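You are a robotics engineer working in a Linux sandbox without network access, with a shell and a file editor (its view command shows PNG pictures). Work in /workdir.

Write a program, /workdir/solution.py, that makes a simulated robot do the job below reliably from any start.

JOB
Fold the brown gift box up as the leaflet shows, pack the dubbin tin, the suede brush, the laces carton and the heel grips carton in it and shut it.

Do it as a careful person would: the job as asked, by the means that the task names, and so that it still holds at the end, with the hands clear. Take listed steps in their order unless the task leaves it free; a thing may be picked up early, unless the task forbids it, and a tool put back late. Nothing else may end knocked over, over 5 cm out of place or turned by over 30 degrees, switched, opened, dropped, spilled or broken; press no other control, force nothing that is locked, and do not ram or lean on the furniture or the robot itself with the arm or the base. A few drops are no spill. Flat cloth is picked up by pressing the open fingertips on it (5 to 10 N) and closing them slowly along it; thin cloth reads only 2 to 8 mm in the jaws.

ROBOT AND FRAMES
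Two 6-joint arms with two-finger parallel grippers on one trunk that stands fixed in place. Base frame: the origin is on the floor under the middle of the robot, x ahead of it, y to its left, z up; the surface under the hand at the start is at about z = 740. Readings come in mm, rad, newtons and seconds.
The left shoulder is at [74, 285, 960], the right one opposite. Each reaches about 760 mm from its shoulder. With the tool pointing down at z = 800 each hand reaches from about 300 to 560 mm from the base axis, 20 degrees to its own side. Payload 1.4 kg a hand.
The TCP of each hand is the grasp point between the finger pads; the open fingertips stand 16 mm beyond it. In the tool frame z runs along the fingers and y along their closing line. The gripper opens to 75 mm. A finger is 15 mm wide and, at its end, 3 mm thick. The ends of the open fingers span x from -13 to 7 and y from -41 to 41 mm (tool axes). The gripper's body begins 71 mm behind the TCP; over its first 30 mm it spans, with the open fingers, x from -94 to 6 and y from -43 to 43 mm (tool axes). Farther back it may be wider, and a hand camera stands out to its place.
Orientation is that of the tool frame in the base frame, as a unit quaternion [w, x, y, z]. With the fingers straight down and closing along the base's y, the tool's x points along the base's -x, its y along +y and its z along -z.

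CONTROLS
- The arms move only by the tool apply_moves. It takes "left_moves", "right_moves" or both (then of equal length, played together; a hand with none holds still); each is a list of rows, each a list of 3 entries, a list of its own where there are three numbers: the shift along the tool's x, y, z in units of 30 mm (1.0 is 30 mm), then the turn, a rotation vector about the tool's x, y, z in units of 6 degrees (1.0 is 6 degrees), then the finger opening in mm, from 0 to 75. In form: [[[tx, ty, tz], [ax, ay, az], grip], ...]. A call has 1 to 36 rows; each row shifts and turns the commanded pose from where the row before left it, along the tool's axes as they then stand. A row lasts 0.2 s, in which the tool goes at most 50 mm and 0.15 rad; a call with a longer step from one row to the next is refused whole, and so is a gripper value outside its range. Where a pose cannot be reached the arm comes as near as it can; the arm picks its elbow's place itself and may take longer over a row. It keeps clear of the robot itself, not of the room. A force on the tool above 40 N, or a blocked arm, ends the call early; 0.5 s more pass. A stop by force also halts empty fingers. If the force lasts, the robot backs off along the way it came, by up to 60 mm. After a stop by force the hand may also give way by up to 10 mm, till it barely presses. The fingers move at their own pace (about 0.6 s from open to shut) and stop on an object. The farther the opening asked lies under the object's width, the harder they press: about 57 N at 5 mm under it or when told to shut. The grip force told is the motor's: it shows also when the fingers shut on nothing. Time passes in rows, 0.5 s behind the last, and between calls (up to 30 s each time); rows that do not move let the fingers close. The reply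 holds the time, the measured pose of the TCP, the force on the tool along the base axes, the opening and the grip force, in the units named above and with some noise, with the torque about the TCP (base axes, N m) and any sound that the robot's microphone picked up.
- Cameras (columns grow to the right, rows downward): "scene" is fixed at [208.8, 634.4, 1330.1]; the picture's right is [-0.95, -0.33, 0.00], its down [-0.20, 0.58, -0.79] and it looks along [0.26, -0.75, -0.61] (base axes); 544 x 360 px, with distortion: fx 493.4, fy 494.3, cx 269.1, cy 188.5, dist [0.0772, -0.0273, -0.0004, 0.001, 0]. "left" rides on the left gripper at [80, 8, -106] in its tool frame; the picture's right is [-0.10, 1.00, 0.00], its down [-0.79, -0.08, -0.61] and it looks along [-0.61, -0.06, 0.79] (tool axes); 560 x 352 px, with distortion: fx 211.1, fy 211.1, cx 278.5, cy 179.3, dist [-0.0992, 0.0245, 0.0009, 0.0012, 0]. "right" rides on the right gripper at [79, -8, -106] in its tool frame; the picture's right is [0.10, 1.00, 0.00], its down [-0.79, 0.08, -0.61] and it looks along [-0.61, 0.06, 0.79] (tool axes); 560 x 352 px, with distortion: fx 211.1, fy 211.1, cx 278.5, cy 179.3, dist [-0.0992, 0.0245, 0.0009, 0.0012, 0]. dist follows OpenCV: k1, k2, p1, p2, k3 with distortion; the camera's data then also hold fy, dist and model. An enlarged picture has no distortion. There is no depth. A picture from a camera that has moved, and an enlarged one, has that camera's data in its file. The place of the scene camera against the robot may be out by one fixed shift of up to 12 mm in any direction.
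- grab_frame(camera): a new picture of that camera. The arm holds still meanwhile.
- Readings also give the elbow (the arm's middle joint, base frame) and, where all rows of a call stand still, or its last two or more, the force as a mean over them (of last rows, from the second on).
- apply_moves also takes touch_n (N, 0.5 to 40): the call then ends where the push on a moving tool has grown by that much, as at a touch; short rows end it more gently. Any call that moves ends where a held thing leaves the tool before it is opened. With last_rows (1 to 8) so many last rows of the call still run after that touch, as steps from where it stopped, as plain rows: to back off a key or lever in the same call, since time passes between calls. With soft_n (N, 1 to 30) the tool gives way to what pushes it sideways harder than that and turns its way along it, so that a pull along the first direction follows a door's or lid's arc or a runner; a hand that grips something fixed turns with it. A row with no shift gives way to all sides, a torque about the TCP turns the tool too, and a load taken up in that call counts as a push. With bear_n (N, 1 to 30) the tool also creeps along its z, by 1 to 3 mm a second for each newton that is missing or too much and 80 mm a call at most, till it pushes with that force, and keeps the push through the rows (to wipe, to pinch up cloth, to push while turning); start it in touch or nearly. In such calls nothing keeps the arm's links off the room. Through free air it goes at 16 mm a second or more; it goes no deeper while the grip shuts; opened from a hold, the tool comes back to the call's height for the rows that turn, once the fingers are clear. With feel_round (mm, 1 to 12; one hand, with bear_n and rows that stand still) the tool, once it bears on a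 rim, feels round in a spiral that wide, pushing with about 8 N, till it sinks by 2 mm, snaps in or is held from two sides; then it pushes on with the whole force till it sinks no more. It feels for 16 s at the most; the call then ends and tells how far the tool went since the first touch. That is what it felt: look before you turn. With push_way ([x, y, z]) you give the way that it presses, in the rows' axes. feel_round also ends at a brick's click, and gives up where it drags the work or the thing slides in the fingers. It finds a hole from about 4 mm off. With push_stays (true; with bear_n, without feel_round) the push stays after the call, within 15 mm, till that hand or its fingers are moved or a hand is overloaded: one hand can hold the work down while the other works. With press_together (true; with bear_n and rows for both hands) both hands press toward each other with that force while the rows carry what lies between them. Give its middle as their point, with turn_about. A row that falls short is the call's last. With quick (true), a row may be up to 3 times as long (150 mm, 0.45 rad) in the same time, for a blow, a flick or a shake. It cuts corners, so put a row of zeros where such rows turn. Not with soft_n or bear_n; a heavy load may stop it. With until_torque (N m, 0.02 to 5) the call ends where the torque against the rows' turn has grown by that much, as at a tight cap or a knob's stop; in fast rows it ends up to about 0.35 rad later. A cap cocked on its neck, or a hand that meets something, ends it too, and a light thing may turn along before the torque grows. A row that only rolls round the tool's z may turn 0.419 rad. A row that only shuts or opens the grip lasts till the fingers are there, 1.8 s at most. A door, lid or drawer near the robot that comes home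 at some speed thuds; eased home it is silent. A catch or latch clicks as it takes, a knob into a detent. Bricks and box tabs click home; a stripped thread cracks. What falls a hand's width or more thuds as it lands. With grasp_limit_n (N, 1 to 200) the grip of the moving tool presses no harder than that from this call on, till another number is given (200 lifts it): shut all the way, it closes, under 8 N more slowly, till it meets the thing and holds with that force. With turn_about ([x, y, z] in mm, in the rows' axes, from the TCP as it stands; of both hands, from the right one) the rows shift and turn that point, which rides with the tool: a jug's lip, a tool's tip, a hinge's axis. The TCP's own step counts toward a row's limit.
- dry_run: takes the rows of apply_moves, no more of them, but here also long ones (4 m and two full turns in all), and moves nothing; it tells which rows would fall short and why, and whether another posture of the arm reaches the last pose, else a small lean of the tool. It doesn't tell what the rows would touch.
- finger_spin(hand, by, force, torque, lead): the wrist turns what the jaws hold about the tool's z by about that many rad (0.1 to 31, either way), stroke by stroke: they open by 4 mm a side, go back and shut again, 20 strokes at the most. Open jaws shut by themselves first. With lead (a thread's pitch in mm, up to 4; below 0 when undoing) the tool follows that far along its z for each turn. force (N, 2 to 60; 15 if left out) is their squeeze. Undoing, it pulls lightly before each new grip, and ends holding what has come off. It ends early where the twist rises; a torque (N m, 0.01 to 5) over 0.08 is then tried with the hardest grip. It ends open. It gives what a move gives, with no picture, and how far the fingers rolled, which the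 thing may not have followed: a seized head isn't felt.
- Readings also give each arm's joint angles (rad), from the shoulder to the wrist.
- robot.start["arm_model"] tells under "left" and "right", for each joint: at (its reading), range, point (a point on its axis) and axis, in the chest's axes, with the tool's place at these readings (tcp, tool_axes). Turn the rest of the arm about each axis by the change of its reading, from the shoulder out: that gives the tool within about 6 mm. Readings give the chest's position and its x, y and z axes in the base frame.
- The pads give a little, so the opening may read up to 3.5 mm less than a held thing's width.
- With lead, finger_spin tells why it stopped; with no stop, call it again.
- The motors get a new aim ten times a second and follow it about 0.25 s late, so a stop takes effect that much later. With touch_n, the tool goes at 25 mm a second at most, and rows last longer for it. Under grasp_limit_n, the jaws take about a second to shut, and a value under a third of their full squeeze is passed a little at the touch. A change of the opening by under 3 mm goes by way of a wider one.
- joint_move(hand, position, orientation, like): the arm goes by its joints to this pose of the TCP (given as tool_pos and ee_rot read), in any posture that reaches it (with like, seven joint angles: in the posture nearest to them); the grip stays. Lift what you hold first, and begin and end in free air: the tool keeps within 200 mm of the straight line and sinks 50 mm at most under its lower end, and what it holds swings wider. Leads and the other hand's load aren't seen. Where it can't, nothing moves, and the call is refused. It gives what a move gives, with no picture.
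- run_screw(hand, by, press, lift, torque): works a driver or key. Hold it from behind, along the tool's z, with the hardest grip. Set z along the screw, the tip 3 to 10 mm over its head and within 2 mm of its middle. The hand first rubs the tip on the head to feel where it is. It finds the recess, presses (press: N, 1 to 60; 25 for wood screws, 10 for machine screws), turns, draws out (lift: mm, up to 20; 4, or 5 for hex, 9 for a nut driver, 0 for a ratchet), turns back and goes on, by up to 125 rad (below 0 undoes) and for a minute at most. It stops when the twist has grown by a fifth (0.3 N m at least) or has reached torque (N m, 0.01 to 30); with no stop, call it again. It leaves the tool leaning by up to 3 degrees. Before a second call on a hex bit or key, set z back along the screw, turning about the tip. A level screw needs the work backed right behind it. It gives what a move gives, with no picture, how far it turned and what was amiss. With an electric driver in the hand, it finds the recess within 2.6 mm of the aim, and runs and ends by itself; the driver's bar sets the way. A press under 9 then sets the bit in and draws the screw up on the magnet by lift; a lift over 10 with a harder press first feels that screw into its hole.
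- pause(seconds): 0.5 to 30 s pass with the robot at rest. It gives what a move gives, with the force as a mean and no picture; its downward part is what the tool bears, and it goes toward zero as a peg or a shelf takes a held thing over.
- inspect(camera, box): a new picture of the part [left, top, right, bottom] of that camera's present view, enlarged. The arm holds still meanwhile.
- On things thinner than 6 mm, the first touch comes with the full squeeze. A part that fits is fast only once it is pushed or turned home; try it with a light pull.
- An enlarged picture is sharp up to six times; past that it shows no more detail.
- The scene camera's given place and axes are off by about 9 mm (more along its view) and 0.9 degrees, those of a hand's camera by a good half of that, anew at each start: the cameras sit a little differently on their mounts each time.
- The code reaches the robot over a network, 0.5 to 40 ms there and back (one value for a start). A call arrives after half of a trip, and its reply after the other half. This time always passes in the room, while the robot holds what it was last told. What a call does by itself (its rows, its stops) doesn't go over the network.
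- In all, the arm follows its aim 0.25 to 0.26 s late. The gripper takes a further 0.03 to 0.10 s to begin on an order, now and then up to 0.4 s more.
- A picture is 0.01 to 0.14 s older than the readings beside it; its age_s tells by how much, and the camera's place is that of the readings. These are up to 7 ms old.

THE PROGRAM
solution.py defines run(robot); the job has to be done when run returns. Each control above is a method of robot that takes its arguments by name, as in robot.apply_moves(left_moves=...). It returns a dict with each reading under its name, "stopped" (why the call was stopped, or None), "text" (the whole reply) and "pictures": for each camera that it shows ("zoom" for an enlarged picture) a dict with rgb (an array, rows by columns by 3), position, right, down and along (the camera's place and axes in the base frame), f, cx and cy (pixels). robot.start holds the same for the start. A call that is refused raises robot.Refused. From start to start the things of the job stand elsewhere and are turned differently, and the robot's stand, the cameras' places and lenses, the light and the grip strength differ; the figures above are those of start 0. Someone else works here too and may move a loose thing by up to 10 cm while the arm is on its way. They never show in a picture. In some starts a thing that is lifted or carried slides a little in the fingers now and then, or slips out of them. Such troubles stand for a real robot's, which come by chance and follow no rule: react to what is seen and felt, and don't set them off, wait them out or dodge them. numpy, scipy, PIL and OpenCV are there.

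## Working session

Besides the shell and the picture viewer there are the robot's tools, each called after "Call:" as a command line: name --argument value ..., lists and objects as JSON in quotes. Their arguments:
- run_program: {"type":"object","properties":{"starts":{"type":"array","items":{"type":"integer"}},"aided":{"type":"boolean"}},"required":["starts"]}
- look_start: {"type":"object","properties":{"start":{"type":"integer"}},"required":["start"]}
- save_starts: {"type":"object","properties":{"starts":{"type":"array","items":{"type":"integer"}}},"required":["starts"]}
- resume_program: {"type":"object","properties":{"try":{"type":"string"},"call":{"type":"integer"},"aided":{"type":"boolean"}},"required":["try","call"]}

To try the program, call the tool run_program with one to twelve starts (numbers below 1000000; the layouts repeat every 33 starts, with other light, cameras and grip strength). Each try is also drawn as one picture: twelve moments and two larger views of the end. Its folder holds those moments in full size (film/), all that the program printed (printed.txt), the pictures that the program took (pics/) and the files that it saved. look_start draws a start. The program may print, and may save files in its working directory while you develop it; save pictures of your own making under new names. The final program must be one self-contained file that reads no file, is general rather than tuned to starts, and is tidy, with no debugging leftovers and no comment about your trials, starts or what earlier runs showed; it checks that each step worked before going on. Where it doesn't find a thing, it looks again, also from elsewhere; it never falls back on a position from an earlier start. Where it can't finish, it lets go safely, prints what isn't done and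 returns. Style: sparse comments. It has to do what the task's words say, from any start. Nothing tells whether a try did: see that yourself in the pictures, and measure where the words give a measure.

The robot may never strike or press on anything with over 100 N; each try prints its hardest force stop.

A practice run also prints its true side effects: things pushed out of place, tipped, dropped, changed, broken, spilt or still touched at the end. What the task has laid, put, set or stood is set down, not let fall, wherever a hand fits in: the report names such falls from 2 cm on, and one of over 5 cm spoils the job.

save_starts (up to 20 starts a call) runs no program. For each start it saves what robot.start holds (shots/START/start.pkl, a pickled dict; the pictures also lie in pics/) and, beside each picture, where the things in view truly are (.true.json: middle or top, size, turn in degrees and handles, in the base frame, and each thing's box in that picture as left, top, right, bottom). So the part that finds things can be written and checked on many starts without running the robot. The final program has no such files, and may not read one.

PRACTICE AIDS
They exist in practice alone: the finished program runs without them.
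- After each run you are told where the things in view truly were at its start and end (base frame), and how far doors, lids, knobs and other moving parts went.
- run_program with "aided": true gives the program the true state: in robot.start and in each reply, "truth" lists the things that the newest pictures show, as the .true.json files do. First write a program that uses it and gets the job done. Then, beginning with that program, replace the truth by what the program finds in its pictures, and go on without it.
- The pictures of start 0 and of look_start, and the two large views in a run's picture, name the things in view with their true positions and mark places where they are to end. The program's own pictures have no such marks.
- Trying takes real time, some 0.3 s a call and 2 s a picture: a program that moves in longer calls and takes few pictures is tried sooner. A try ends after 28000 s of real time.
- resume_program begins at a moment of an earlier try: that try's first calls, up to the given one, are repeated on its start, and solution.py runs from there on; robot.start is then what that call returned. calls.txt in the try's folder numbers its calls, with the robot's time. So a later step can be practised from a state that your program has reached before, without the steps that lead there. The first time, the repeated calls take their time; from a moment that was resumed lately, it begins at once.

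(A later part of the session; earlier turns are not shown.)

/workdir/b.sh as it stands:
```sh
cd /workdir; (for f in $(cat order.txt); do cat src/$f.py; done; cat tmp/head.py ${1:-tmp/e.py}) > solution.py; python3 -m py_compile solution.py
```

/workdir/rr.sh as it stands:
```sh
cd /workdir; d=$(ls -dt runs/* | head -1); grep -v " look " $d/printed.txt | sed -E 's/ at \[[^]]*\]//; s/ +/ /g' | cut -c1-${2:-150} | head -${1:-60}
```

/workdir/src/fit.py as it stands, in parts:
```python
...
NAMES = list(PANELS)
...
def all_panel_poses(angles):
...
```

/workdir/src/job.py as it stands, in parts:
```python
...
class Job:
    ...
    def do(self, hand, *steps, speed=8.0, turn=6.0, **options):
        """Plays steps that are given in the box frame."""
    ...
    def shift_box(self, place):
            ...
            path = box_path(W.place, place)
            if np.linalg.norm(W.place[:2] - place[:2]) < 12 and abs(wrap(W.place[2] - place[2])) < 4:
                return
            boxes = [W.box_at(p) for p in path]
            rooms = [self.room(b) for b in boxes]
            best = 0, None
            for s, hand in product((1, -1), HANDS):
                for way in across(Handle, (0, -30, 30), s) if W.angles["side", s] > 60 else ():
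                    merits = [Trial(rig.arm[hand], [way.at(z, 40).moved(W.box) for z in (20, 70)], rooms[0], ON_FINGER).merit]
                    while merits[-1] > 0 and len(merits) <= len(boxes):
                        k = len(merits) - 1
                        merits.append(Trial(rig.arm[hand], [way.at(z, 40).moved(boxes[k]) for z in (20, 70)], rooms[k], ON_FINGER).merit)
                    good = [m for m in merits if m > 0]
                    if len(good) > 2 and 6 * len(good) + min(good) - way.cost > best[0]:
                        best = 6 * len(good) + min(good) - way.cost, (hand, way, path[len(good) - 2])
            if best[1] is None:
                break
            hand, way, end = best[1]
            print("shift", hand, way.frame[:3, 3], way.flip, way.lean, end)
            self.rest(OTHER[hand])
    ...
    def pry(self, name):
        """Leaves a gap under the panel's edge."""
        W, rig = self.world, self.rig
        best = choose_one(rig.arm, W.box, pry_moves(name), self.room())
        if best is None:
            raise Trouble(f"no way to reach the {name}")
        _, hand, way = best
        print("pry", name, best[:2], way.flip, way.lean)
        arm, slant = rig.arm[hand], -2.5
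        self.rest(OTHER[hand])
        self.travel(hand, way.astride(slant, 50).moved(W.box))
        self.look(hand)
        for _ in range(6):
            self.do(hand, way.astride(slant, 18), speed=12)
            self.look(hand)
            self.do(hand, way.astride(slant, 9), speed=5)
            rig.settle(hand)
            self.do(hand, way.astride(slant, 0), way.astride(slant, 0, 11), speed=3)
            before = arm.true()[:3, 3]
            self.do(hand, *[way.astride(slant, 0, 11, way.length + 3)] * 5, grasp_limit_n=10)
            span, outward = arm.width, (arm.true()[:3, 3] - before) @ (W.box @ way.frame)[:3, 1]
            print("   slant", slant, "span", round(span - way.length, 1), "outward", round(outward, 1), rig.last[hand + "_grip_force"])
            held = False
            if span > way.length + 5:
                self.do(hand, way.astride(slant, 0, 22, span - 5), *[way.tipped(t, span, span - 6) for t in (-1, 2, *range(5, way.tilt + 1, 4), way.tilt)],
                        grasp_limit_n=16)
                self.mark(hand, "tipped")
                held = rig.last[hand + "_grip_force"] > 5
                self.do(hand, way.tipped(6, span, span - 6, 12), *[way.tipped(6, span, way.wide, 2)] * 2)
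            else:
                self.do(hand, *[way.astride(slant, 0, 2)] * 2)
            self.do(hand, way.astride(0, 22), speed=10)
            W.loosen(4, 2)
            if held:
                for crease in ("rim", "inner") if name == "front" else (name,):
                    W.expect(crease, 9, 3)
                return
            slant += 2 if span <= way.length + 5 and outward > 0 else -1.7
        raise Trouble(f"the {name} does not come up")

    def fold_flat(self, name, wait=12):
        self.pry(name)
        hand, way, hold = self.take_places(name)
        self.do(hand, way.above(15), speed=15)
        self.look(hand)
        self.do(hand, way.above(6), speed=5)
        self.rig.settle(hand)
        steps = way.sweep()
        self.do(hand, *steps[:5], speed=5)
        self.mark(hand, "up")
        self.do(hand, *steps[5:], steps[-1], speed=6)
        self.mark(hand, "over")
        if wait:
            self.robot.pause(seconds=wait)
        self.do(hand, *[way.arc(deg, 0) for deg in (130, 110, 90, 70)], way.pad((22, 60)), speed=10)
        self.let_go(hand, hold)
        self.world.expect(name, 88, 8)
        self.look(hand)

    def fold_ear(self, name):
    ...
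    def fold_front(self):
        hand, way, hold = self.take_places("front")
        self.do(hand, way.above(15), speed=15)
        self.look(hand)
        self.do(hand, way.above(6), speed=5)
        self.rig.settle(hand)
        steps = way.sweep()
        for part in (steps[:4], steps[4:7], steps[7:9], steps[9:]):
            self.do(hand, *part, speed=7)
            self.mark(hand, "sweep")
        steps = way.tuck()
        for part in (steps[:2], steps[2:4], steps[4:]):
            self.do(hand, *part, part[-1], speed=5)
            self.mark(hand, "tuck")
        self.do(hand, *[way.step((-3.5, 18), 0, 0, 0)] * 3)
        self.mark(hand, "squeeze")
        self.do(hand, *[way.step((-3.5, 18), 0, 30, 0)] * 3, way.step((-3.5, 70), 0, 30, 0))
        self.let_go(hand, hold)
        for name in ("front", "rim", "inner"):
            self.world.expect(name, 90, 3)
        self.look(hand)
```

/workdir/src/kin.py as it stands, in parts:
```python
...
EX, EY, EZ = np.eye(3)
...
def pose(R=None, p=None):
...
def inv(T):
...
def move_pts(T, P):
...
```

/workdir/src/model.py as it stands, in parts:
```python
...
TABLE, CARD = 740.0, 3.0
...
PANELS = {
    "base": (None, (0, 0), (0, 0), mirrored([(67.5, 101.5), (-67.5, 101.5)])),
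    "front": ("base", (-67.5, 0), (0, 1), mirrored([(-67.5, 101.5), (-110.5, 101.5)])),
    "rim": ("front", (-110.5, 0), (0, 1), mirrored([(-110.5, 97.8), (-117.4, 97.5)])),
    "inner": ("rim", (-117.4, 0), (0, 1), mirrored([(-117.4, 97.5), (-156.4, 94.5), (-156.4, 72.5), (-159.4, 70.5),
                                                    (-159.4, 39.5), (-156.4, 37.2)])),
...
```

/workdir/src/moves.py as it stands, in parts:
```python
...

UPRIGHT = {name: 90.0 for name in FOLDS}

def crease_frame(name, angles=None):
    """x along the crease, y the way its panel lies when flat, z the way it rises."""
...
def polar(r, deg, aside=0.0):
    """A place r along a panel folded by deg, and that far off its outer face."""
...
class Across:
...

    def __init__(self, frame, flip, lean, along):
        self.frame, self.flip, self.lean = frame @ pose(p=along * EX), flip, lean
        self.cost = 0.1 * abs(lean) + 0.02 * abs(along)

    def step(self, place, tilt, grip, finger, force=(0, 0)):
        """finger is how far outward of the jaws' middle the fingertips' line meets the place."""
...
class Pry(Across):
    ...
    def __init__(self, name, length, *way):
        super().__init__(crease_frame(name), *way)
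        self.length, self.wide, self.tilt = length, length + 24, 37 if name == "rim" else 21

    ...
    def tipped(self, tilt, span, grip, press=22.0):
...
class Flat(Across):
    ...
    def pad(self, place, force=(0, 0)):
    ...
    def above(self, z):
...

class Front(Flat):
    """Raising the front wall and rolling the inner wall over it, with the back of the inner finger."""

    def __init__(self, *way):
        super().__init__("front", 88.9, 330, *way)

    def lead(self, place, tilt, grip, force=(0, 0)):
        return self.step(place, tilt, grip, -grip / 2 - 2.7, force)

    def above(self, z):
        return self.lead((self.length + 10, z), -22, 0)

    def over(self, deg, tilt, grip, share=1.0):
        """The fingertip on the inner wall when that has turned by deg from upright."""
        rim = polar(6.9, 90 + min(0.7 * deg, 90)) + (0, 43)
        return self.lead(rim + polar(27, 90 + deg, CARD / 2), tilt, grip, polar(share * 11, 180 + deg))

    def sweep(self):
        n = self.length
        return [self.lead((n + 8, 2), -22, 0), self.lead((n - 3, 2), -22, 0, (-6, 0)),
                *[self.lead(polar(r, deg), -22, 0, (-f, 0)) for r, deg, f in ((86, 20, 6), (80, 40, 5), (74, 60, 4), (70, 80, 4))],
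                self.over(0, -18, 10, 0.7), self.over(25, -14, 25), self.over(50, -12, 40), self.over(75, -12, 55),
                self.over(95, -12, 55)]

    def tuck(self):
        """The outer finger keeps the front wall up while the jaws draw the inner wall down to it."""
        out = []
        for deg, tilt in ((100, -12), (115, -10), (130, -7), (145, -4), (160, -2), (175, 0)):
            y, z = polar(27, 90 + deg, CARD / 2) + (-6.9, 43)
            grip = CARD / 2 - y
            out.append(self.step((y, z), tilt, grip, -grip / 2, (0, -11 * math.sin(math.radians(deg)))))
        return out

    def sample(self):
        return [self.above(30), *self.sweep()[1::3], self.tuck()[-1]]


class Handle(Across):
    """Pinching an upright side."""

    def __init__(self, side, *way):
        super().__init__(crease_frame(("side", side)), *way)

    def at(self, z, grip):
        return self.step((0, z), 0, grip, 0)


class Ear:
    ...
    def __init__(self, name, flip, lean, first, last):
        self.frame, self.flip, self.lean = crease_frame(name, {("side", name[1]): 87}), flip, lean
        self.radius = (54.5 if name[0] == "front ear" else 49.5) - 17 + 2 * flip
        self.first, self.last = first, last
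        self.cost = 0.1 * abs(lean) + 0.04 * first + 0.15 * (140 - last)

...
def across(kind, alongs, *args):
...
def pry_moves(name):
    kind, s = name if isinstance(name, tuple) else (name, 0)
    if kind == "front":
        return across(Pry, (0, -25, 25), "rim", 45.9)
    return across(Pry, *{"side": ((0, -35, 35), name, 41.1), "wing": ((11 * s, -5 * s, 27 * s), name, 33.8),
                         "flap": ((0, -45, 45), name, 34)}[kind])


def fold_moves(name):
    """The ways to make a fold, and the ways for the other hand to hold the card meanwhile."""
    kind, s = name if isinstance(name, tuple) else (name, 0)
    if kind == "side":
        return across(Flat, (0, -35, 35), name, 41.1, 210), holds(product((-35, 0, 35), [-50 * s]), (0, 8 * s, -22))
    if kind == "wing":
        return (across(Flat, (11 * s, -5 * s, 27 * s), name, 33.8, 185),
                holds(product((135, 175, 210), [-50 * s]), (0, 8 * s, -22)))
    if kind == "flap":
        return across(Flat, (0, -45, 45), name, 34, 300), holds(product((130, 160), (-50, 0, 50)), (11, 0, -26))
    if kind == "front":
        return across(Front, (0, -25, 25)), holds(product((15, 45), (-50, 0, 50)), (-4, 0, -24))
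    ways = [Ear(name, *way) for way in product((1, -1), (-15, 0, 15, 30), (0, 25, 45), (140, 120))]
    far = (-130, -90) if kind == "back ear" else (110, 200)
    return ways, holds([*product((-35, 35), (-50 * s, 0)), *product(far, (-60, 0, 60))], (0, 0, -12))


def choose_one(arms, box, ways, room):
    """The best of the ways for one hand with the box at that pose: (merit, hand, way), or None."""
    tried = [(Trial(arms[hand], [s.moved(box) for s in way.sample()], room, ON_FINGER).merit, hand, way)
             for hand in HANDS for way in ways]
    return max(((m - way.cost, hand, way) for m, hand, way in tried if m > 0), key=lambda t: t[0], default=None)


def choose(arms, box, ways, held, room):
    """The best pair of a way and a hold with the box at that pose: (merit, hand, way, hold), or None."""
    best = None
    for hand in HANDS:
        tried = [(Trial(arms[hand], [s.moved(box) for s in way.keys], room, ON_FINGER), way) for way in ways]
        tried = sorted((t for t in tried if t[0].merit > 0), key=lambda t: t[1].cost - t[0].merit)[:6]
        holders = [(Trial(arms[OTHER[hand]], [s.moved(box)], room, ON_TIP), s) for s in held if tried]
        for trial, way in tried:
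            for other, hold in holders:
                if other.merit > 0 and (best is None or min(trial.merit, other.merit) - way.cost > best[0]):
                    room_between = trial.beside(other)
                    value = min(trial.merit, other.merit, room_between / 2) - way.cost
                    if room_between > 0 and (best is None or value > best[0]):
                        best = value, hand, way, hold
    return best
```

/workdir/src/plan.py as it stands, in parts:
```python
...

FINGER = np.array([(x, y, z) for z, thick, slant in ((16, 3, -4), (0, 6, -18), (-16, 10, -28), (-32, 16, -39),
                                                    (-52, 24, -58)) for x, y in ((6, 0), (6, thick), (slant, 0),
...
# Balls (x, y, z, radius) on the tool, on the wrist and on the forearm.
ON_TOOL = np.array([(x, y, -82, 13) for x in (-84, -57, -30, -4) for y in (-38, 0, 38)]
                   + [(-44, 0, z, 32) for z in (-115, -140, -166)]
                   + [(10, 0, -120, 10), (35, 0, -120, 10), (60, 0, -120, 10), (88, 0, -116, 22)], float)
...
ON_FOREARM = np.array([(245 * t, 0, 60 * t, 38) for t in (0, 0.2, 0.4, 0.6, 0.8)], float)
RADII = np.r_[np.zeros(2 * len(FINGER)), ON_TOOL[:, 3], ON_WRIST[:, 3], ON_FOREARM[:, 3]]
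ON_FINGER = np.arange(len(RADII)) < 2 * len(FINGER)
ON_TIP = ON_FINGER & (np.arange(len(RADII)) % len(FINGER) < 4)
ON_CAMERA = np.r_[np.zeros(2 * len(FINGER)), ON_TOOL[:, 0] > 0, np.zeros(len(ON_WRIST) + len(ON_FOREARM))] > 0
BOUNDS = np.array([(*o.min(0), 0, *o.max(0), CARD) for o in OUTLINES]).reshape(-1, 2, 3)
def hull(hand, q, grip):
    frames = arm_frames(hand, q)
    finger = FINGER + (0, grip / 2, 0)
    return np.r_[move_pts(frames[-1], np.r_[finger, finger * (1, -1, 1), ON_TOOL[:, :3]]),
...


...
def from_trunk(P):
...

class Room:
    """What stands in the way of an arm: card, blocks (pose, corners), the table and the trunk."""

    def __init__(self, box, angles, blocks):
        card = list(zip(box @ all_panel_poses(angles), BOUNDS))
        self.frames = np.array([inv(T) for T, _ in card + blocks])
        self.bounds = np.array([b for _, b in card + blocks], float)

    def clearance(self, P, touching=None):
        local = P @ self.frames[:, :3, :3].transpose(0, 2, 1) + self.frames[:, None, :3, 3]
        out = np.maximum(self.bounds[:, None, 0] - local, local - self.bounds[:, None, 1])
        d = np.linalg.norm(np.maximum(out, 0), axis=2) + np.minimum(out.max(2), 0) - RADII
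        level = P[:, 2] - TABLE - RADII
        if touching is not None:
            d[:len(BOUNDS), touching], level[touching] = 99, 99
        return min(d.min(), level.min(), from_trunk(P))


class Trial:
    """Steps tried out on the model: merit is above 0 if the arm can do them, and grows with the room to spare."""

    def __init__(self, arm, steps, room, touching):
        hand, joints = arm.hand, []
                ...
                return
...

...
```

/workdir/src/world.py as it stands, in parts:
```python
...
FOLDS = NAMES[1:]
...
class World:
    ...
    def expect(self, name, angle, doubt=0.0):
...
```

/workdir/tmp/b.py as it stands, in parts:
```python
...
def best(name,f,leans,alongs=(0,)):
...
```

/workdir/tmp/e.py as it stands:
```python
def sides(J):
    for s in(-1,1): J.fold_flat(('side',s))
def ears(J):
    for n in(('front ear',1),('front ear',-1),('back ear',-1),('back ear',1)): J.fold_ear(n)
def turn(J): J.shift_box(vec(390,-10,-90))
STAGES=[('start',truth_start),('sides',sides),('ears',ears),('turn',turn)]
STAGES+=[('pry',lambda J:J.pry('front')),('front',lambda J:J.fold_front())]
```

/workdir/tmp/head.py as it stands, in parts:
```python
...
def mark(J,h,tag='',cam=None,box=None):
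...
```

Call:
resume_program --try "043_start4" --call 168 --aided true

```text
start 4: the program ran to its end; ended at 431 s after 74 calls; force stops 0; side effects: none; picture: runs/045_start4/film.png
truly, at the start (base frame, mm): brown gift box middle [369.0, -44.0, 741.0], turned -91.0 degrees; dubbin tin middle [432.0, 230.0, 751.0], turned 20.0 degrees; brown gift box inside top [370.0, -44.0, 743.0], turned -91.0 degrees; suede brush middle [327.0, 188.0, 753.0], turned 8.0 degrees; laces carton middle [494.0, -262.0, 749.0], turned 38.0 degrees; heel grips carton middle [277.0, -295.0, 749.0], turned 24.0 degrees; brown gift box right front ear middle [275.0, -165.0, 741.0], turned to -0.0 degrees (shut 90.0, open 0.0); brown gift box right side middle [366.0, -168.0, 741.0], turned to 0.0 degrees (shut 90.0, open 0.0); brown gift box front wall middle [279.0, -43.0, 741.0], turned to -0.0 degrees (shut 90.0, open 0.0); brown gift box wall top middle [255.0, -42.0, 741.0], turned to -0.0 degrees (shut 90.0, open 0.0); brown gift box inner wall middle [230.0, -41.0, 741.0], turned to 0.0 degrees (shut 90.0, open 0.0); brown gift box left front ear middle [280.0, 80.0, 741.0], turned to -0.0 degrees (shut 90.0, open 0.0); brown gift box right back ear middle [455.0, -169.0, 741.0], turned to 0.0 degrees (shut 90.0, open 0.0); brown gift box left side middle [371.0, 79.0, 741.0], turned to 0.0 degrees (shut 90.0, open 0.0); brown gift box back wall middle [458.0, -46.0, 741.0], turned to -0.0 degrees (shut 90.0, open 0.0); brown gift box left back ear middle [460.0, 77.0, 741.0], turned to 0.0 degrees (shut 90.0, open 0.0)
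truly, at the end (base frame, mm): brown gift box middle [387.0, -13.0, 742.0], turned -180.0 degrees; dubbin tin middle [432.0, 230.0, 751.0], turned 20.0 degrees; brown gift box inside top [387.0, -15.0, 743.0], turned -180.0 degrees; suede brush middle [327.0, 188.0, 753.0], turned 8.0 degrees; laces carton middle [449.0, -323.0, 749.0], turned 75.0 degrees; heel grips carton middle [277.0, -295.0, 749.0], turned 24.0 degrees; brown gift box inner wall middle [387.0, 125.0, 748.0], turned to -0.5 degrees (shut 90.0, open 0.0); brown gift box wall top middle [387.0, 101.0, 742.0], turned to 14.3 degrees (shut 90.0, open 0.0); brown gift box front wall middle [387.0, 76.0, 742.0], turned to -0.0 degrees (shut 90.0, open 0.0); brown gift box left front ear middle [463.0, 54.0, 765.0], turned to 84.9 degrees (shut 90.0, open 0.0); brown gift box right front ear middle [307.0, 55.0, 769.0], turned to 80.9 degrees (shut 90.0, open 0.0); brown gift box left side middle [490.0, -13.0, 763.0], turned to 85.8 degrees (shut 90.0, open 0.0); brown gift box right side middle [281.0, -13.0, 763.0], turned to 76.8 degrees (shut 90.0, open 0.0); brown gift box right lid wing middle [275.0, -189.0, 742.0], turned to 0.0 degrees (shut 90.0, open 0.0); brown gift box left back ear middle [466.0, -80.0, 765.0], turned to 83.2 degrees (shut 90.0, open 0.0); brown gift box lid flap middle [388.0, -266.0, 742.0], turned to 0.0 degrees (shut 90.0, open 0.0)
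truly, parts that move: brown gift box right front ear turns from 90 (shut) to 0 (open) degrees: -0 at the start, -0 to 81.2 on the way, 80.9 at the end; brown gift box right side turns from 90 (shut) to 0 (open) degrees: 0 at the start, 0 to 76.8 on the way, 76.8 at the end; brown gift box front wall turns from 90 (shut) to 0 (open) degrees: -0 at the start, -1.4 to 0.3 on the way, -0 at the end; brown gift box wall top turns from 90 (shut) to 0 (open) degrees: -0 at the start, -0.1 to 37.1 on the way, 14.3 at the end; brown gift box inner wall turns from 90 (shut) to 0 (open) degrees: 0 at the start, -2.2 to 14.1 on the way, -0.5 at the end; brown gift box left front ear turns from 90 (shut) to 0 (open) degrees: -0 at the start, -0 to 102.7 on the way, 84.9 at the end; brown gift box right back ear turns from 90 (shut) to 0 (open) degrees: 0 at the start, 0 to 83.8 on the way, 83.8 at the end; brown gift box left side turns from 90 (shut) to 0 (open) degrees: 0 at the start, 0 to 92.2 on the way, 85.8 at the end
resumed turn 168
pry front (8.5, 'left') 1 10
170 look left True q=0.38 n=152 box[392, 0, 742]y-89t0 Lfe=85 Rfe=81 Ls=86 Rs=77 Lbe=84
172 look left True q=0.35 n=124 box[392, 0, 742]y-89t0 Lfe=85 Rfe=81 Ls=86 Rs=77 Lbe=84
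   slant -2.5 span 9.3 outward 2.3 7.0
180 tipped at [-97.1  28.7   2.6] err [ 4.1  3.7 -0.4] F [-9.  -9.  24.6] w 48.3 0.0 box[392, 2, 741]y-89t0 wt=1 iw=-1 Lfe=96 Rfe=81 Ls=92 Rs=77 Lbe=84
184 look left True q=0.33 n=129 box[392, -1, 742]y-89t0 iw=-1 wt=1 Lfe=85 Rfe=81 Ls=86 Rs=77 Lbe=84
   slant -4.2 span 4.5 outward 6.2 3.4
194 look left True q=0.34 n=126 box[392, -3, 742]y-90t0 wt=1 Lfe=85 Rfe=81 Ls=86 Rs=77 Lbe=83
   slant -2.2 span 11.6 outward 2.1 7.2
203 tipped at [-97.5  27.    1.8] err [ 1.4  2.  -1.2] F [-1.4  1.1 26.7] w 49.4 0.0 box[392, 0, 741]y-90t0 wt=9 iw=-1 Lfe=100 Rfe=81 Ls=92 Rs=77 Lbe=83
207 look left True q=0.38 n=131 box[391, -5, 742]y-90t0 iw=-1 wt=9 Lfe=85 Rfe=81 Ls=86 Rs=77 Lbe=83
   slant -3.9000000000000004 span 6.2 outward 5.4 7.6
215 tipped at [-106.7   30.     2.8] err [-2.4  5.  -0.2] F [-7.  -3.4 23.6] w 46.6 4.9 box[391, -3, 742]y-90t0 iw=14 wt=37 Lfe=103 Rfe=81 Ls=91 Rs=77 Lbe=83
219 look left True q=0.34 n=130 box[390, -9, 742]y-90t0 iw=1 wt=14 Lfe=85 Rfe=81 Ls=86 Rs=77 Lbe=83
   slant -5.6000000000000005 span 4.7 outward 7.5 0.1
229 look left True q=0.36 n=132 box[390, -8, 742]y-90t0 wt=14 Lfe=85 Rfe=81 Ls=86 Rs=77 Lbe=83
   slant -3.6000000000000005 span 11.0 outward 3.1 6.9
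237 tipped at [-98.6  30.6   2.6] err [ 0.9  5.6 -0.4] F [-9.6 -7.2 23. ] w 48.9 0.0 box[389, -6, 741]y-90t0 wt=14 Lfe=95 Rfe=81 Ls=92 Rs=77 Lbe=83
TROUBLE the front does not come up ['    f(J); ckpt(J,n)', '  File "solution.py", line 1359, in <lambda>', '                             ~~~~~^^^^^^^^^', '    raise Trouble(f"the {name} does not come up")']
box[387, -13, 742]y-90t0 wt=14 Lfe=85 Rfe=81 Ls=86 Rs=77 Lbe=83
box[387, -13, 742]y-90t0 wt=14 Lfe=85 Rfe=81 Ls=86 Rs=77 Lbe=83
box[387, -13, 742]y-90t0 wt=14 Lfe=85 Rfe=81 Ls=86 Rs=77 Lbe=83
```

```bash
cd /workdir && sh rr.sh 30 200
```

```text
resumed turn 168
pry front (8.5, 'left') 1 10
 slant -2.5 span 9.3 outward 2.3 7.0
180 tipped err [ 4.1 3.7 -0.4] F [-9. -9. 24.6] w 48.3 0.0 box[392, 2, 741]y-89t0 wt=1 iw=-1 Lfe=96 Rfe=81 Ls=92 Rs=77 Lbe=84
 slant -4.2 span 4.5 outward 6.2 3.4
 slant -2.2 span 11.6 outward 2.1 7.2
203 tipped err [ 1.4 2. -1.2] F [-1.4 1.1 26.7] w 49.4 0.0 box[392, 0, 741]y-90t0 wt=9 iw=-1 Lfe=100 Rfe=81 Ls=92 Rs=77 Lbe=83
 slant -3.9000000000000004 span 6.2 outward 5.4 7.6
215 tipped err [-2.4 5. -0.2] F [-7. -3.4 23.6] w 46.6 4.9 box[391, -3, 742]y-90t0 iw=14 wt=37 Lfe=103 Rfe=81 Ls=91 Rs=77 Lbe=83
 slant -5.6000000000000005 span 4.7 outward 7.5 0.1
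 slant -3.6000000000000005 span 11.0 outward 3.1 6.9
237 tipped err [ 0.9 5.6 -0.4] F [-9.6 -7.2 23. ] w 48.9 0.0 box[389, -6, 741]y-90t0 wt=14 Lfe=95 Rfe=81 Ls=92 Rs=77 Lbe=83
TROUBLE the front does not come up [' f(J); ckpt(J,n)', ' File "solution.py", line 1359, in <lambda>', ' ~~~~~^^^^^^^^^', ' raise Trouble(f"the {name} does not come up")']
box[387, -13, 742]y-90t0 wt=14 Lfe=85 Rfe=81 Ls=86 Rs=77 Lbe=83
box[387, -13, 742]y-90t0 wt=14 Lfe=85 Rfe=81 Ls=86 Rs=77 Lbe=83
box[387, -13, 742]y-90t0 wt=14 Lfe=85 Rfe=81 Ls=86 Rs=77 Lbe=83
```

```bash
cd /workdir && python3 - <<'E'
p='src/plan.py'; s=open(p).read()
a=s.index('FINGER = np.array'); b=s.index('ON_TOOL =')
s=s[:a]+'''# Balls (x, y, z, radius) on a finger, on the tool, on the wrist and on the forearm.
FINGER = np.array([(x, thick / 2, z, thick / 2) for z, thick, slant, count in (
    (14.5, 3, -4, 2), (5, 5, -13, 2), (-5, 7, -21, 3), (-16, 10, -28, 3), (-27, 14, -35, 3), (-39, 19, -45, 4), (-54, 24, -60, 4))
                   for x in np.linspace(slant + thick / 2, 6 - thick / 2, count)])
'''+s[b:]
s=s.replace("RADII = np.r_[np.zeros(2 * len(FINGER)), ON_TOOL","RADII = np.r_[FINGER[:, 3], FINGER[:, 3], ON_TOOL")
s=s.replace("ON_TIP = ON_FINGER & (np.arange(len(RADII)) % len(FINGER) < 4)\n","")
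s=s.replace("finger = FINGER + (0, grip / 2, 0)","finger = FINGER[:, :3] + (0, grip / 2, 0)")
a=s.index('class Room:'); b=s.index('class Trial:')
s=s[:a]+'''class Room:
    """What stands in the way of an arm: card, blocks (pose, corners), the table and the trunk."""

    def __init__(self, box, angles, blocks):
        card = list(zip(box @ all_panel_poses(angles), BOUNDS))
        self.frames = np.array([inv(T) for T, _ in card + blocks])
        self.bounds = np.array([b for _, b in card + blocks], float)
        self.lying = [k for k, (T, b) in enumerate(card) if move_pts(T, b)[:, 2].max() < TABLE + 6]

    def clearance(self, P, touching=None):
        """With touching, a list of panels, the fingers may touch these and whatever lies on the table."""
        local = P @ self.frames[:, :3, :3].transpose(0, 2, 1) + self.frames[:, None, :3, 3]
        out = np.maximum(self.bounds[:, None, 0] - local, local - self.bounds[:, None, 1])
        d = np.linalg.norm(np.maximum(out, 0), axis=2) + np.minimum(out.max(2), 0) - RADII
        level = P[:, 2] - TABLE - RADII
        if touching is not None:
            d[np.ix_(self.lying + [NAMES.index(n) for n in touching], ON_FINGER)], level[ON_FINGER] = 99, 99
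        return min(d.min(), level.min(), from_trunk(P))


'''+s[b:]
open(p,'w').write(s)
p='src/moves.py'; s=open(p).read()
s=s.replace("room, ON_FINGER).merit, hand, way)","room, way.touching).merit, hand, way)").replace("room, ON_FINGER), way)","room, way.touching), way)").replace("room, ON_TIP)","room, [])")
s=s.replace('''    def __init__(self, frame, flip, lean, along):
        self.frame, self.flip, self.lean = frame @ pose(p=along * EX), flip, lean
''','''    def __init__(self, name, flip, lean, along):
        self.frame, self.flip, self.lean = crease_frame(name) @ pose(p=along * EX), flip, lean
        self.touching = {"front": FRONT, "rim": FRONT}.get(name, [name, *(n for n in FOLDS if PANELS[n][0] == name)])
''')
s=s.replace("super().__init__(crease_frame(name), *way)","super().__init__(name, *way)").replace('super().__init__(crease_frame(("side", side)), *way)','super().__init__(("side", side), *way)\n        self.touching = [("side", side)]')
s=s.replace("UPRIGHT = {name: 90.0 for name in FOLDS}","FRONT = [\"front\", \"rim\", \"inner\"]")
s=s.replace("        self.first, self.last = first, last\n","        self.first, self.last, self.touching = first, last, [name, (\"side\", name[1])]\n")
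s=s.replace('37 if name == "rim"','31 if name == "rim"')
s=s.replace('across(Pry, (0, -25, 25), "rim"','across(Pry, (0, -18, 18), "rim"').replace("across(Front, (0, -25, 25))","across(Front, (0, -18, 18))")
open(p,'w').write(s)
p='src/job.py'; s=open(p).read()
s=s.replace("rooms[0], ON_FINGER)","rooms[0], way.touching)").replace("rooms[k], ON_FINGER)","rooms[k], way.touching)")
s=s.replace("for t in (-1, 2, *range(5, way.tilt + 1, 4), way.tilt)]","for t in (-1, 2, *range(5, way.tilt, 4), way.tilt, way.tilt)]")
s=s.replace('''for crease in ("rim", "inner") if name == "front" else (name,):
                    W.expect(crease, 9, 3)''','''W.expect("rim" if name == "front" else name, 9, 3)''')
s=s.replace('_grip_force"] > 5','_grip_force"] > 3')
s=s.replace('''print("pry", name, best[:2], way.flip, way.lean)''','''print("pry", name, best[:2], way.flip, way.lean, way.frame[:3, 3])''')
open(p,'w').write(s)
E
sh b.sh
```

```text
(no output)
```

Call:
resume_program --try "043_start4" --call 168 --aided true

```text
start 4: the program ran to its end; ended at 422 s after 71 calls; force stops 0; side effects: none; picture: runs/046_start4/film.png
truly, at the start (base frame, mm): brown gift box middle [369.0, -44.0, 741.0], turned -91.0 degrees; dubbin tin middle [432.0, 230.0, 751.0], turned 20.0 degrees; brown gift box inside top [370.0, -44.0, 743.0], turned -91.0 degrees; suede brush middle [327.0, 188.0, 753.0], turned 8.0 degrees; laces carton middle [494.0, -262.0, 749.0], turned 38.0 degrees; heel grips carton middle [277.0, -295.0, 749.0], turned 24.0 degrees; brown gift box right front ear middle [275.0, -165.0, 741.0], turned to -0.0 degrees (shut 90.0, open 0.0); brown gift box right side middle [366.0, -168.0, 741.0], turned to 0.0 degrees (shut 90.0, open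 0.0); brown gift box front wall middle [279.0, -43.0, 741.0], turned to -0.0 degrees (shut 90.0, open 0.0); brown gift box wall top middle [255.0, -42.0, 741.0], turned to -0.0 degrees (shut 90.0, open 0.0); brown gift box inner wall middle [230.0, -41.0, 741.0], turned to 0.0 degrees (shut 90.0, open 0.0); brown gift box left front ear middle [280.0, 80.0, 741.0], turned to -0.0 degrees (shut 90.0, open 0.0); brown gift box right back ear middle [455.0, -169.0, 741.0], turned to 0.0 degrees (shut 90.0, open 0.0); brown gift box left side middle [371.0, 79.0, 741.0], turned to 0.0 degrees (shut 90.0, open 0.0); brown gift box back wall middle [458.0, -46.0, 741.0], turned to -0.0 degrees (shut 90.0, open 0.0); brown gift box left back ear middle [460.0, 77.0, 741.0], turned to 0.0 degrees (shut 90.0, open 0.0)
truly, at the end (base frame, mm): brown gift box middle [390.0, 6.0, 742.0], turned -179.0 degrees; dubbin tin middle [432.0, 230.0, 751.0], turned 20.0 degrees; brown gift box inside top [390.0, 5.0, 743.0], turned -179.0 degrees; suede brush middle [327.0, 188.0, 753.0], turned 8.0 degrees; laces carton middle [449.0, -316.0, 749.0], turned 74.0 degrees; heel grips carton middle [277.0, -295.0, 749.0], turned 24.0 degrees; brown gift box inner wall middle [388.0, 144.0, 750.0], turned to 1.0 degrees (shut 90.0, open 0.0); brown gift box wall top middle [389.0, 120.0, 743.0], turned to 16.4 degrees (shut 90.0, open 0.0); brown gift box front wall middle [389.0, 96.0, 742.0], turned to -0.1 degrees (shut 90.0, open 0.0); brown gift box left front ear middle [465.0, 74.0, 765.0], turned to 84.3 degrees (shut 90.0, open 0.0); brown gift box right front ear middle [309.0, 74.0, 769.0], turned to 80.8 degrees (shut 90.0, open 0.0); brown gift box left side middle [493.0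, 7.0, 763.0], turned to 85.6 degrees (shut 90.0, open 0.0); brown gift box right side middle [284.0, 5.0, 763.0], turned to 76.8 degrees (shut 90.0, open 0.0); brown gift box right lid wing middle [279.0, -171.0, 742.0], turned to 0.1 degrees (shut 90.0, open 0.0); brown gift box left back ear middle [470.0, -60.0, 765.0], turned to 83.1 degrees (shut 90.0, open 0.0); brown gift box lid flap middle [393.0, -247.0, 742.0], turned to 0.0 degrees (shut 90.0, open 0.0)
truly, parts that move: brown gift box right front ear turns from 90 (shut) to 0 (open) degrees: -0 at the start, -0 to 81.2 on the way, 80.8 at the end; brown gift box right side turns from 90 (shut) to 0 (open) degrees: 0 at the start, 0 to 76.8 on the way, 76.8 at the end; brown gift box front wall turns from 90 (shut) to 0 (open) degrees: -0 at the start, -0.2 to 0.3 on the way, -0.1 at the end; brown gift box wall top turns from 90 (shut) to 0 (open) degrees: -0 at the start, -0.1 to 39.1 on the way, 16.4 at the end; brown gift box inner wall turns from 90 (shut) to 0 (open) degrees: 0 at the start, -1.2 to 13.1 on the way, 1 at the end; brown gift box left front ear turns from 90 (shut) to 0 (open) degrees: -0 at the start, -0 to 84.6 on the way, 84.3 at the end; brown gift box right back ear turns from 90 (shut) to 0 (open) degrees: 0 at the start, 0 to 83.8 on the way, 83.5 at the end; brown gift box left side turns from 90 (shut) to 0 (open) degrees: 0 at the start, 0 to 85.9 on the way, 85.6 at the end
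resumed turn 168
pry front (9.0, 'left') 1 10 [-110.5    0.     1.5]
170 look left True q=0.38 n=169 box[392, 0, 742]y-89t0 Lfe=85 Rfe=81 Ls=86 Rs=77 Lbe=84
172 look left True q=0.34 n=143 box[392, 0, 742]y-89t0 Lfe=85 Rfe=81 Ls=86 Rs=77 Lbe=84
   slant -2.5 span 13.9 outward 2.7 7.4
180 tipped at [-95.8   2.5   1.2] err [ 0.8  2.5 -1.8] F [-4.1 -2.4 21.8] w 53.5 0.0 box[392, 3, 742]y-89t0 wt=7 iw=-1 Lfe=84 Rfe=81 Ls=86 Rs=77 Lbe=84 Rbe=84
184 look left True q=0.38 n=150 box[392, 1, 742]y-89t0 iw=-1 wt=7 Lfe=84 Rfe=81 Ls=86 Rs=77 Lbe=84
   slant -4.2 span 3.5 outward 6.2 2.1
194 look left True q=0.39 n=144 box[392, 3, 742]y-89t0 iw=-1 wt=7 Lfe=84 Rfe=81 Ls=86 Rs=77 Lbe=83 Rbe=84
   slant -2.2 span 13.1 outward -0.3 6.6
202 tipped at [-98.1  -2.6  -0.1] err [-0.7 -2.6 -3.1] F [-5.1 -3.5 22.1] w 53.1 0.1 box[392, 7, 741]y-89t0 iw=13 wt=35 Lfe=84 Rfe=81 Ls=86 Rs=77 Lbe=83 Rbe=84
206 look left True q=0.37 n=149 box[391, 5, 742]y-89t0 iw=1 wt=14 Lfe=84 Rfe=81 Ls=86 Rs=77 Lbe=83
   slant -3.9000000000000004 span 4.7 outward 3.6 2.3
216 look left True q=0.38 n=146 box[392, 5, 741]y-89t0 iw=1 wt=14 Lfe=84 Rfe=81 Ls=86 Rs=77 Lbe=83 Rbe=84
   slant -1.9000000000000004 span 14.4 outward -0.9 8.9
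224 tipped at [-94.3   3.2  -0.2] err [ 1.8  3.2 -3.2] F [-4.6 -2.7 20.8] w 54.4 0.0 box[392, 8, 742]y-89t0 iw=12 wt=39 Lfe=84 Rfe=81 Ls=86 Rs=77 Lbe=83 Rbe=84
228 look left True q=0.36 n=149 box[390, 4, 742]y-89t0 iw=1 wt=17 Lfe=84 Rfe=81 Ls=86 Rs=77 Lbe=83
   slant -3.6000000000000005 span 4.7 outward 2.5 2.3
TROUBLE the front does not come up ['    f(J); ckpt(J,n)', '  File "solution.py", line 1361, in <lambda>', '                             ~~~~~^^^^^^^^^', '    raise Trouble(f"the {name} does not come up")']
box[390, 6, 742]y-89t0 iw=1 wt=16 Lfe=84 Rfe=81 Ls=86 Rs=77 Lbe=83
box[390, 6, 742]y-89t0 iw=1 wt=16 Lfe=84 Rfe=81 Ls=86 Rs=77 Lbe=83
box[390, 6, 742]y-89t0 iw=1 wt=16 Lfe=84 Rfe=81 Ls=86 Rs=77 Lbe=83
```

```bash
cd /workdir && python3 - <<'E'
p='src/job.py'; s=open(p).read()
s=s.replace("*[way.tipped(t, span, span - 6) for t in","*[way.tipped(t, span, span - 5 - max(t, 0) / 5) for t in")
open(p,'w').write(s)
E
sh b.sh
```

```text
(no output)
```

Call:
resume_program --try "043_start4" --call 168 --aided true

```text
start 4: the program ran to its end; ended at 385 s after 45 calls; force stops 0; side effects: none; picture: runs/047_start4/film.png
truly, at the start (base frame, mm): brown gift box middle [369.0, -44.0, 741.0], turned -91.0 degrees; dubbin tin middle [432.0, 230.0, 751.0], turned 20.0 degrees; brown gift box inside top [370.0, -44.0, 743.0], turned -91.0 degrees; suede brush middle [327.0, 188.0, 753.0], turned 8.0 degrees; laces carton middle [494.0, -262.0, 749.0], turned 38.0 degrees; heel grips carton middle [277.0, -295.0, 749.0], turned 24.0 degrees; brown gift box right front ear middle [275.0, -165.0, 741.0], turned to -0.0 degrees (shut 90.0, open 0.0); brown gift box right side middle [366.0, -168.0, 741.0], turned to 0.0 degrees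 (shut 90.0, open 0.0); brown gift box front wall middle [279.0, -43.0, 741.0], turned to -0.0 degrees (shut 90.0, open 0.0); brown gift box wall top middle [255.0, -42.0, 741.0], turned to -0.0 degrees (shut 90.0, open 0.0); brown gift box inner wall middle [230.0, -41.0, 741.0], turned to 0.0 degrees (shut 90.0, open 0.0); brown gift box left front ear middle [280.0, 80.0, 741.0], turned to -0.0 degrees (shut 90.0, open 0.0); brown gift box right back ear middle [455.0, -169.0, 741.0], turned to 0.0 degrees (shut 90.0, open 0.0); brown gift box left side middle [371.0, 79.0, 741.0], turned to 0.0 degrees (shut 90.0, open 0.0); brown gift box back wall middle [458.0, -46.0, 741.0], turned to -0.0 degrees (shut 90.0, open 0.0); brown gift box left back ear middle [460.0, 77.0, 741.0], turned to 0.0 degrees (shut 90.0, open 0.0)
truly, at the end (base frame, mm): brown gift box middle [392.0, -4.0, 742.0], turned -179.0 degrees; dubbin tin middle [432.0, 230.0, 751.0], turned 20.0 degrees; brown gift box inside top [392.0, -5.0, 743.0], turned -179.0 degrees; suede brush middle [327.0, 188.0, 753.0], turned 8.0 degrees; laces carton middle [449.0, -316.0, 749.0], turned 74.0 degrees; heel grips carton middle [277.0, -295.0, 749.0], turned 24.0 degrees; brown gift box back wall middle [393.0, -93.0, 742.0], turned to 0.0 degrees (shut 90.0, open 0.0); brown gift box front wall middle [391.0, 86.0, 742.0], turned to -0.0 degrees (shut 90.0, open 0.0); brown gift box right back ear middle [310.0, -72.0, 768.0], turned to 83.7 degrees (shut 90.0, open 0.0); brown gift box right front ear middle [311.0, 64.0, 769.0], turned to 81.1 degrees (shut 90.0, open 0.0); brown gift box wall top middle [391.0, 110.0, 742.0], turned to 5.8 degrees (shut 90.0, open 0.0); brown gift box left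 front ear middle [468.0, 64.0, 765.0], turned to 84.5 degrees (shut 90.0, open 0.0); brown gift box left back ear middle [472.0, -70.0, 765.0], turned to 83.4 degrees (shut 90.0, open 0.0); brown gift box inner wall middle [391.0, 135.0, 744.0], turned to 0.0 degrees (shut 90.0, open 0.0); brown gift box right side middle [286.0, -5.0, 763.0], turned to 76.8 degrees (shut 90.0, open 0.0); brown gift box left side middle [495.0, -2.0, 763.0], turned to 85.7 degrees (shut 90.0, open 0.0)
truly, parts that move: brown gift box right front ear turns from 90 (shut) to 0 (open) degrees: -0 at the start, -0 to 81.2 on the way, 81.1 at the end; brown gift box right side turns from 90 (shut) to 0 (open) degrees: 0 at the start, 0 to 76.8 on the way, 76.8 at the end; brown gift box front wall turns from 90 (shut) to 0 (open) degrees: -0 at the start, -0.2 to 0.3 on the way, -0 at the end; brown gift box wall top turns from 90 (shut) to 0 (open) degrees: -0 at the start, -0.1 to 23.6 on the way, 5.8 at the end; brown gift box inner wall turns from 90 (shut) to 0 (open) degrees: 0 at the start, -0.3 to 14.5 on the way, 0 at the end; brown gift box left front ear turns from 90 (shut) to 0 (open) degrees: -0 at the start, -0 to 84.6 on the way, 84.5 at the end; brown gift box right back ear turns from 90 (shut) to 0 (open) degrees: 0 at the start, 0 to 83.8 on the way, 83.7 at the end; brown gift box left side turns from 90 (shut) to 0 (open) degrees: 0 at the start, 0 to 85.9 on the way, 85.7 at the end
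resumed turn 168
pry front (9.0, 'left') 1 10 [-110.5    0.     1.5]
170 look left True q=0.38 n=169 box[392, 0, 742]y-89t0 Lfe=85 Rfe=81 Ls=86 Rs=77 Lbe=84
172 look left True q=0.34 n=143 box[392, 0, 742]y-89t0 Lfe=85 Rfe=81 Ls=86 Rs=77 Lbe=84
   slant -2.5 span 7.2 outward 4.9 6.9
180 tipped at [-105.7    3.3    0.7] err [-2.4  3.3 -2.3] F [-3.2 -0.2 21. ] w 44.9 7.1 box[392, 3, 742]y-89t0 iw=14 wt=24 Lfe=85 Rfe=81 Ls=86 Rs=77 Lbe=84 Rbe=84
CKPT pry call 183
way front left 9.6 {'flip': 1, 'lean': 0} [45.  0.  3.] [-0.4  0.4 -0.8]
185 look left True q=0.41 n=210 box[391, -6, 742]y-89t0 wt=6 Rfe=81 Lfe=84 Rs=77 Ls=86
189 look left False q=0.26 n=214 box[391, -5, 741]y-89t0 wt=6 Rbe=84 Lbe=84 Rs=77 Ls=86 Rfe=81
195 sweep at [-107.4   -1.    61. ] err [21.3 -1.   8.1] F [-1.9 -1.4 -3.7] w 0.0 38.9 box[391, -5, 741]y-89t0 Rbe=84 wt=6 Lbe=84 Rfe=81 Rs=77 Lfe=84
197 sweep at [-31.7   1.   94.9] err [37.3  1.  16.5] F [-3.2 -7.   0.1] w 10.1 0.0 box[391, -5, 741]y-89t0 Rbe=84 Lbe=83 Rs=77 Rfe=81 Lfe=84 wt=6 Ls=86
199 sweep at [-23.8  -3.8  55.1] err [ 20.   -3.8 -13.6] F [-4.5 -6.6  0.2] w 40.1 0.1 box[391, -5, 741]y-89t0 Rbe=84 Rfe=81 wt=6 Lfe=84 Lbe=83 Rs=77
201 sweep at [-55.6  -9.9   9.5] err [-21.4  -9.9 -36.8] F [1.8 0.5 2.5] w 55.4 0.1 box[391, -5, 741]y-89t0 wt=6 Rfe=81 Rbe=84 Lbe=83 Lfe=84 Rs=77
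203 tuck at [-57.8 -12.2   6.4] err [-22.3 -12.2 -28.1] F [-5.1 -7.5  2.5] w 34.2 0.1 box[391, -5, 741]y-89t0 wt=6 Rfe=81 Rbe=84 Lfe=84 Lbe=83 Rs=77
205 tuck at [-56.4  -6.8   6.6] err [-12.5  -6.8 -16.6] F [-5.8 -8.7  2.1] w 25.2 0.1 box[391, -5, 741]y-89t0 wt=6 Rbe=84 Rfe=81 Lfe=84 Lbe=83 Rs=77
207 tuck at [-60.8  -3.   15.6] err [-4.  -3.  -2.2] F [-6.  -7.4  2.2] w 13.0 0.1 box[391, -5, 741]y-89t0 wt=6 Rbe=84 Rfe=81 Lfe=84 Lbe=83 Rs=77
209 squeeze at [-70.   -4.7  16.9] err [-6.  -4.7 -2.6] F [ 2.9  4.5 -2.6] w 0.0 28.3 box[391, -5, 741]y-89t0 wt=6 Rbe=84 Rfe=81 Lfe=84 Lbe=83 Rs=77
212 look left False q=0.33 n=223 box[392, -4, 742]y-89t0 Rfe=81 Rbe=84 wt=6 Lfe=84 Lbe=83 Rs=77 Ls=86
CKPT front call 213
```

```bash
cd /workdir && python3 - <<'E'
p='src/moves.py'; s=open(p).read()
a=s.index('class Front(Flat):'); b=s.index('class Handle(')
s=s[:a]+'''class Front(Flat):
    """Raising the front wall and creasing its top over, then rolling the inner wall down between the jaws."""

    def __init__(self, *way):
        super().__init__("front", 88.9, 330, *way)

    @staticmethod
    def on_inner(deg, r=28):
        """A place on the inner wall when that has turned by deg from upright."""
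        return polar(6.9, 90 + np.clip(deg - 12, 0, 105)) + (0, 43) + polar(r, 90 + deg, CARD / 2)

    def sweep(self):
        n, low = self.length, -CARD / 2
        return [self.pad((n + 7, low), (0, -2)), self.pad((n - 2, low), (-8, 0)),
                *[self.pad(polar(r, deg), (-f, 0)) for r, deg, f in ((86, 12, 7.5), (82, 28, 6), (79, 45, 5), (77, 62, 4.3), (77, 78, 4.2))],
                *[self.pad(self.on_inner(deg), polar(f, way)) for deg, f, way in (
                    (0, 6, 180), (20, 8.5, 195), (45, 9, 225), (70, 9.5, 255), (95, 10, 270), (120, 11, 272))]]

    def back(self):
        return [self.pad(p) for p in ((-28, 50), (-12, 66), (10, 76), (36, 74), (42, 100))]

    def lead(self, place, force=(0, 0), tilt=-12, grip=56):
        return self.step(place, tilt, grip, -grip / 2 - 1.3, force)

    def again(self):
        return [self.lead((48, 100)), self.lead((48, 64)), self.lead((20, 66), (-0.5, 0)), self.lead((-5, 68), (-2, -0.5)),
                self.lead((-25, 60), (-3, -3)), self.lead(self.on_inner(90), (-1, -7))]

    def tuck(self):
        """The outer finger keeps the front wall up while the jaws draw the inner wall down to it."""
        out = []
        for deg, tilt in ((105, -12), (120, -10), (135, -7), (150, -4), (165, -2), (178, 0)):
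            y, z = self.on_inner(deg)
            grip = CARD / 2 - y + max(0, 135 - deg) / 3
            out.append(self.step((y, z), tilt, grip, -grip / 2, (0, -11 * math.sin(math.radians(deg)))))
        return out

    def sample(self):
        return [self.above(30), *self.sweep()[1::3], *self.again()[::2], self.tuck()[-1]]


'''+s[b:]
s=s.replace('31 if name == "rim"','34 if name == "rim"')
open(p,'w').write(s)
p='src/job.py'; s=open(p).read()
a=s.index('        steps = way.sweep()\n        for part in (steps[:4]'); b=s.index('        steps = way.tuck()')
s=s[:a]+'''        steps = way.sweep()
        for part in (steps[:4], steps[4:8], steps[8:10], steps[10:]):
            self.do(hand, *part, speed=6)
            self.mark(hand, "sweep")
        self.robot.pause(seconds=5)
        self.do(hand, *way.back(), speed=12)
        self.mark(hand, "back")
        steps = way.again()
        for part in (steps[:2], steps[2:4], steps[4:]):
            self.do(hand, *part, speed=10)
            self.mark(hand, "again")
'''+s[b:]
s=s.replace('''        self.do(hand, *[way.step((-3.5, 18), 0, 0, 0)] * 3)
''','''        self.do(hand, *[way.step((-3.5, 18), 0, 0, 0)] * 3, grasp_limit_n=40)
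''')
open(p,'w').write(s)
E
sh b.sh
```

```text
(no output)
```

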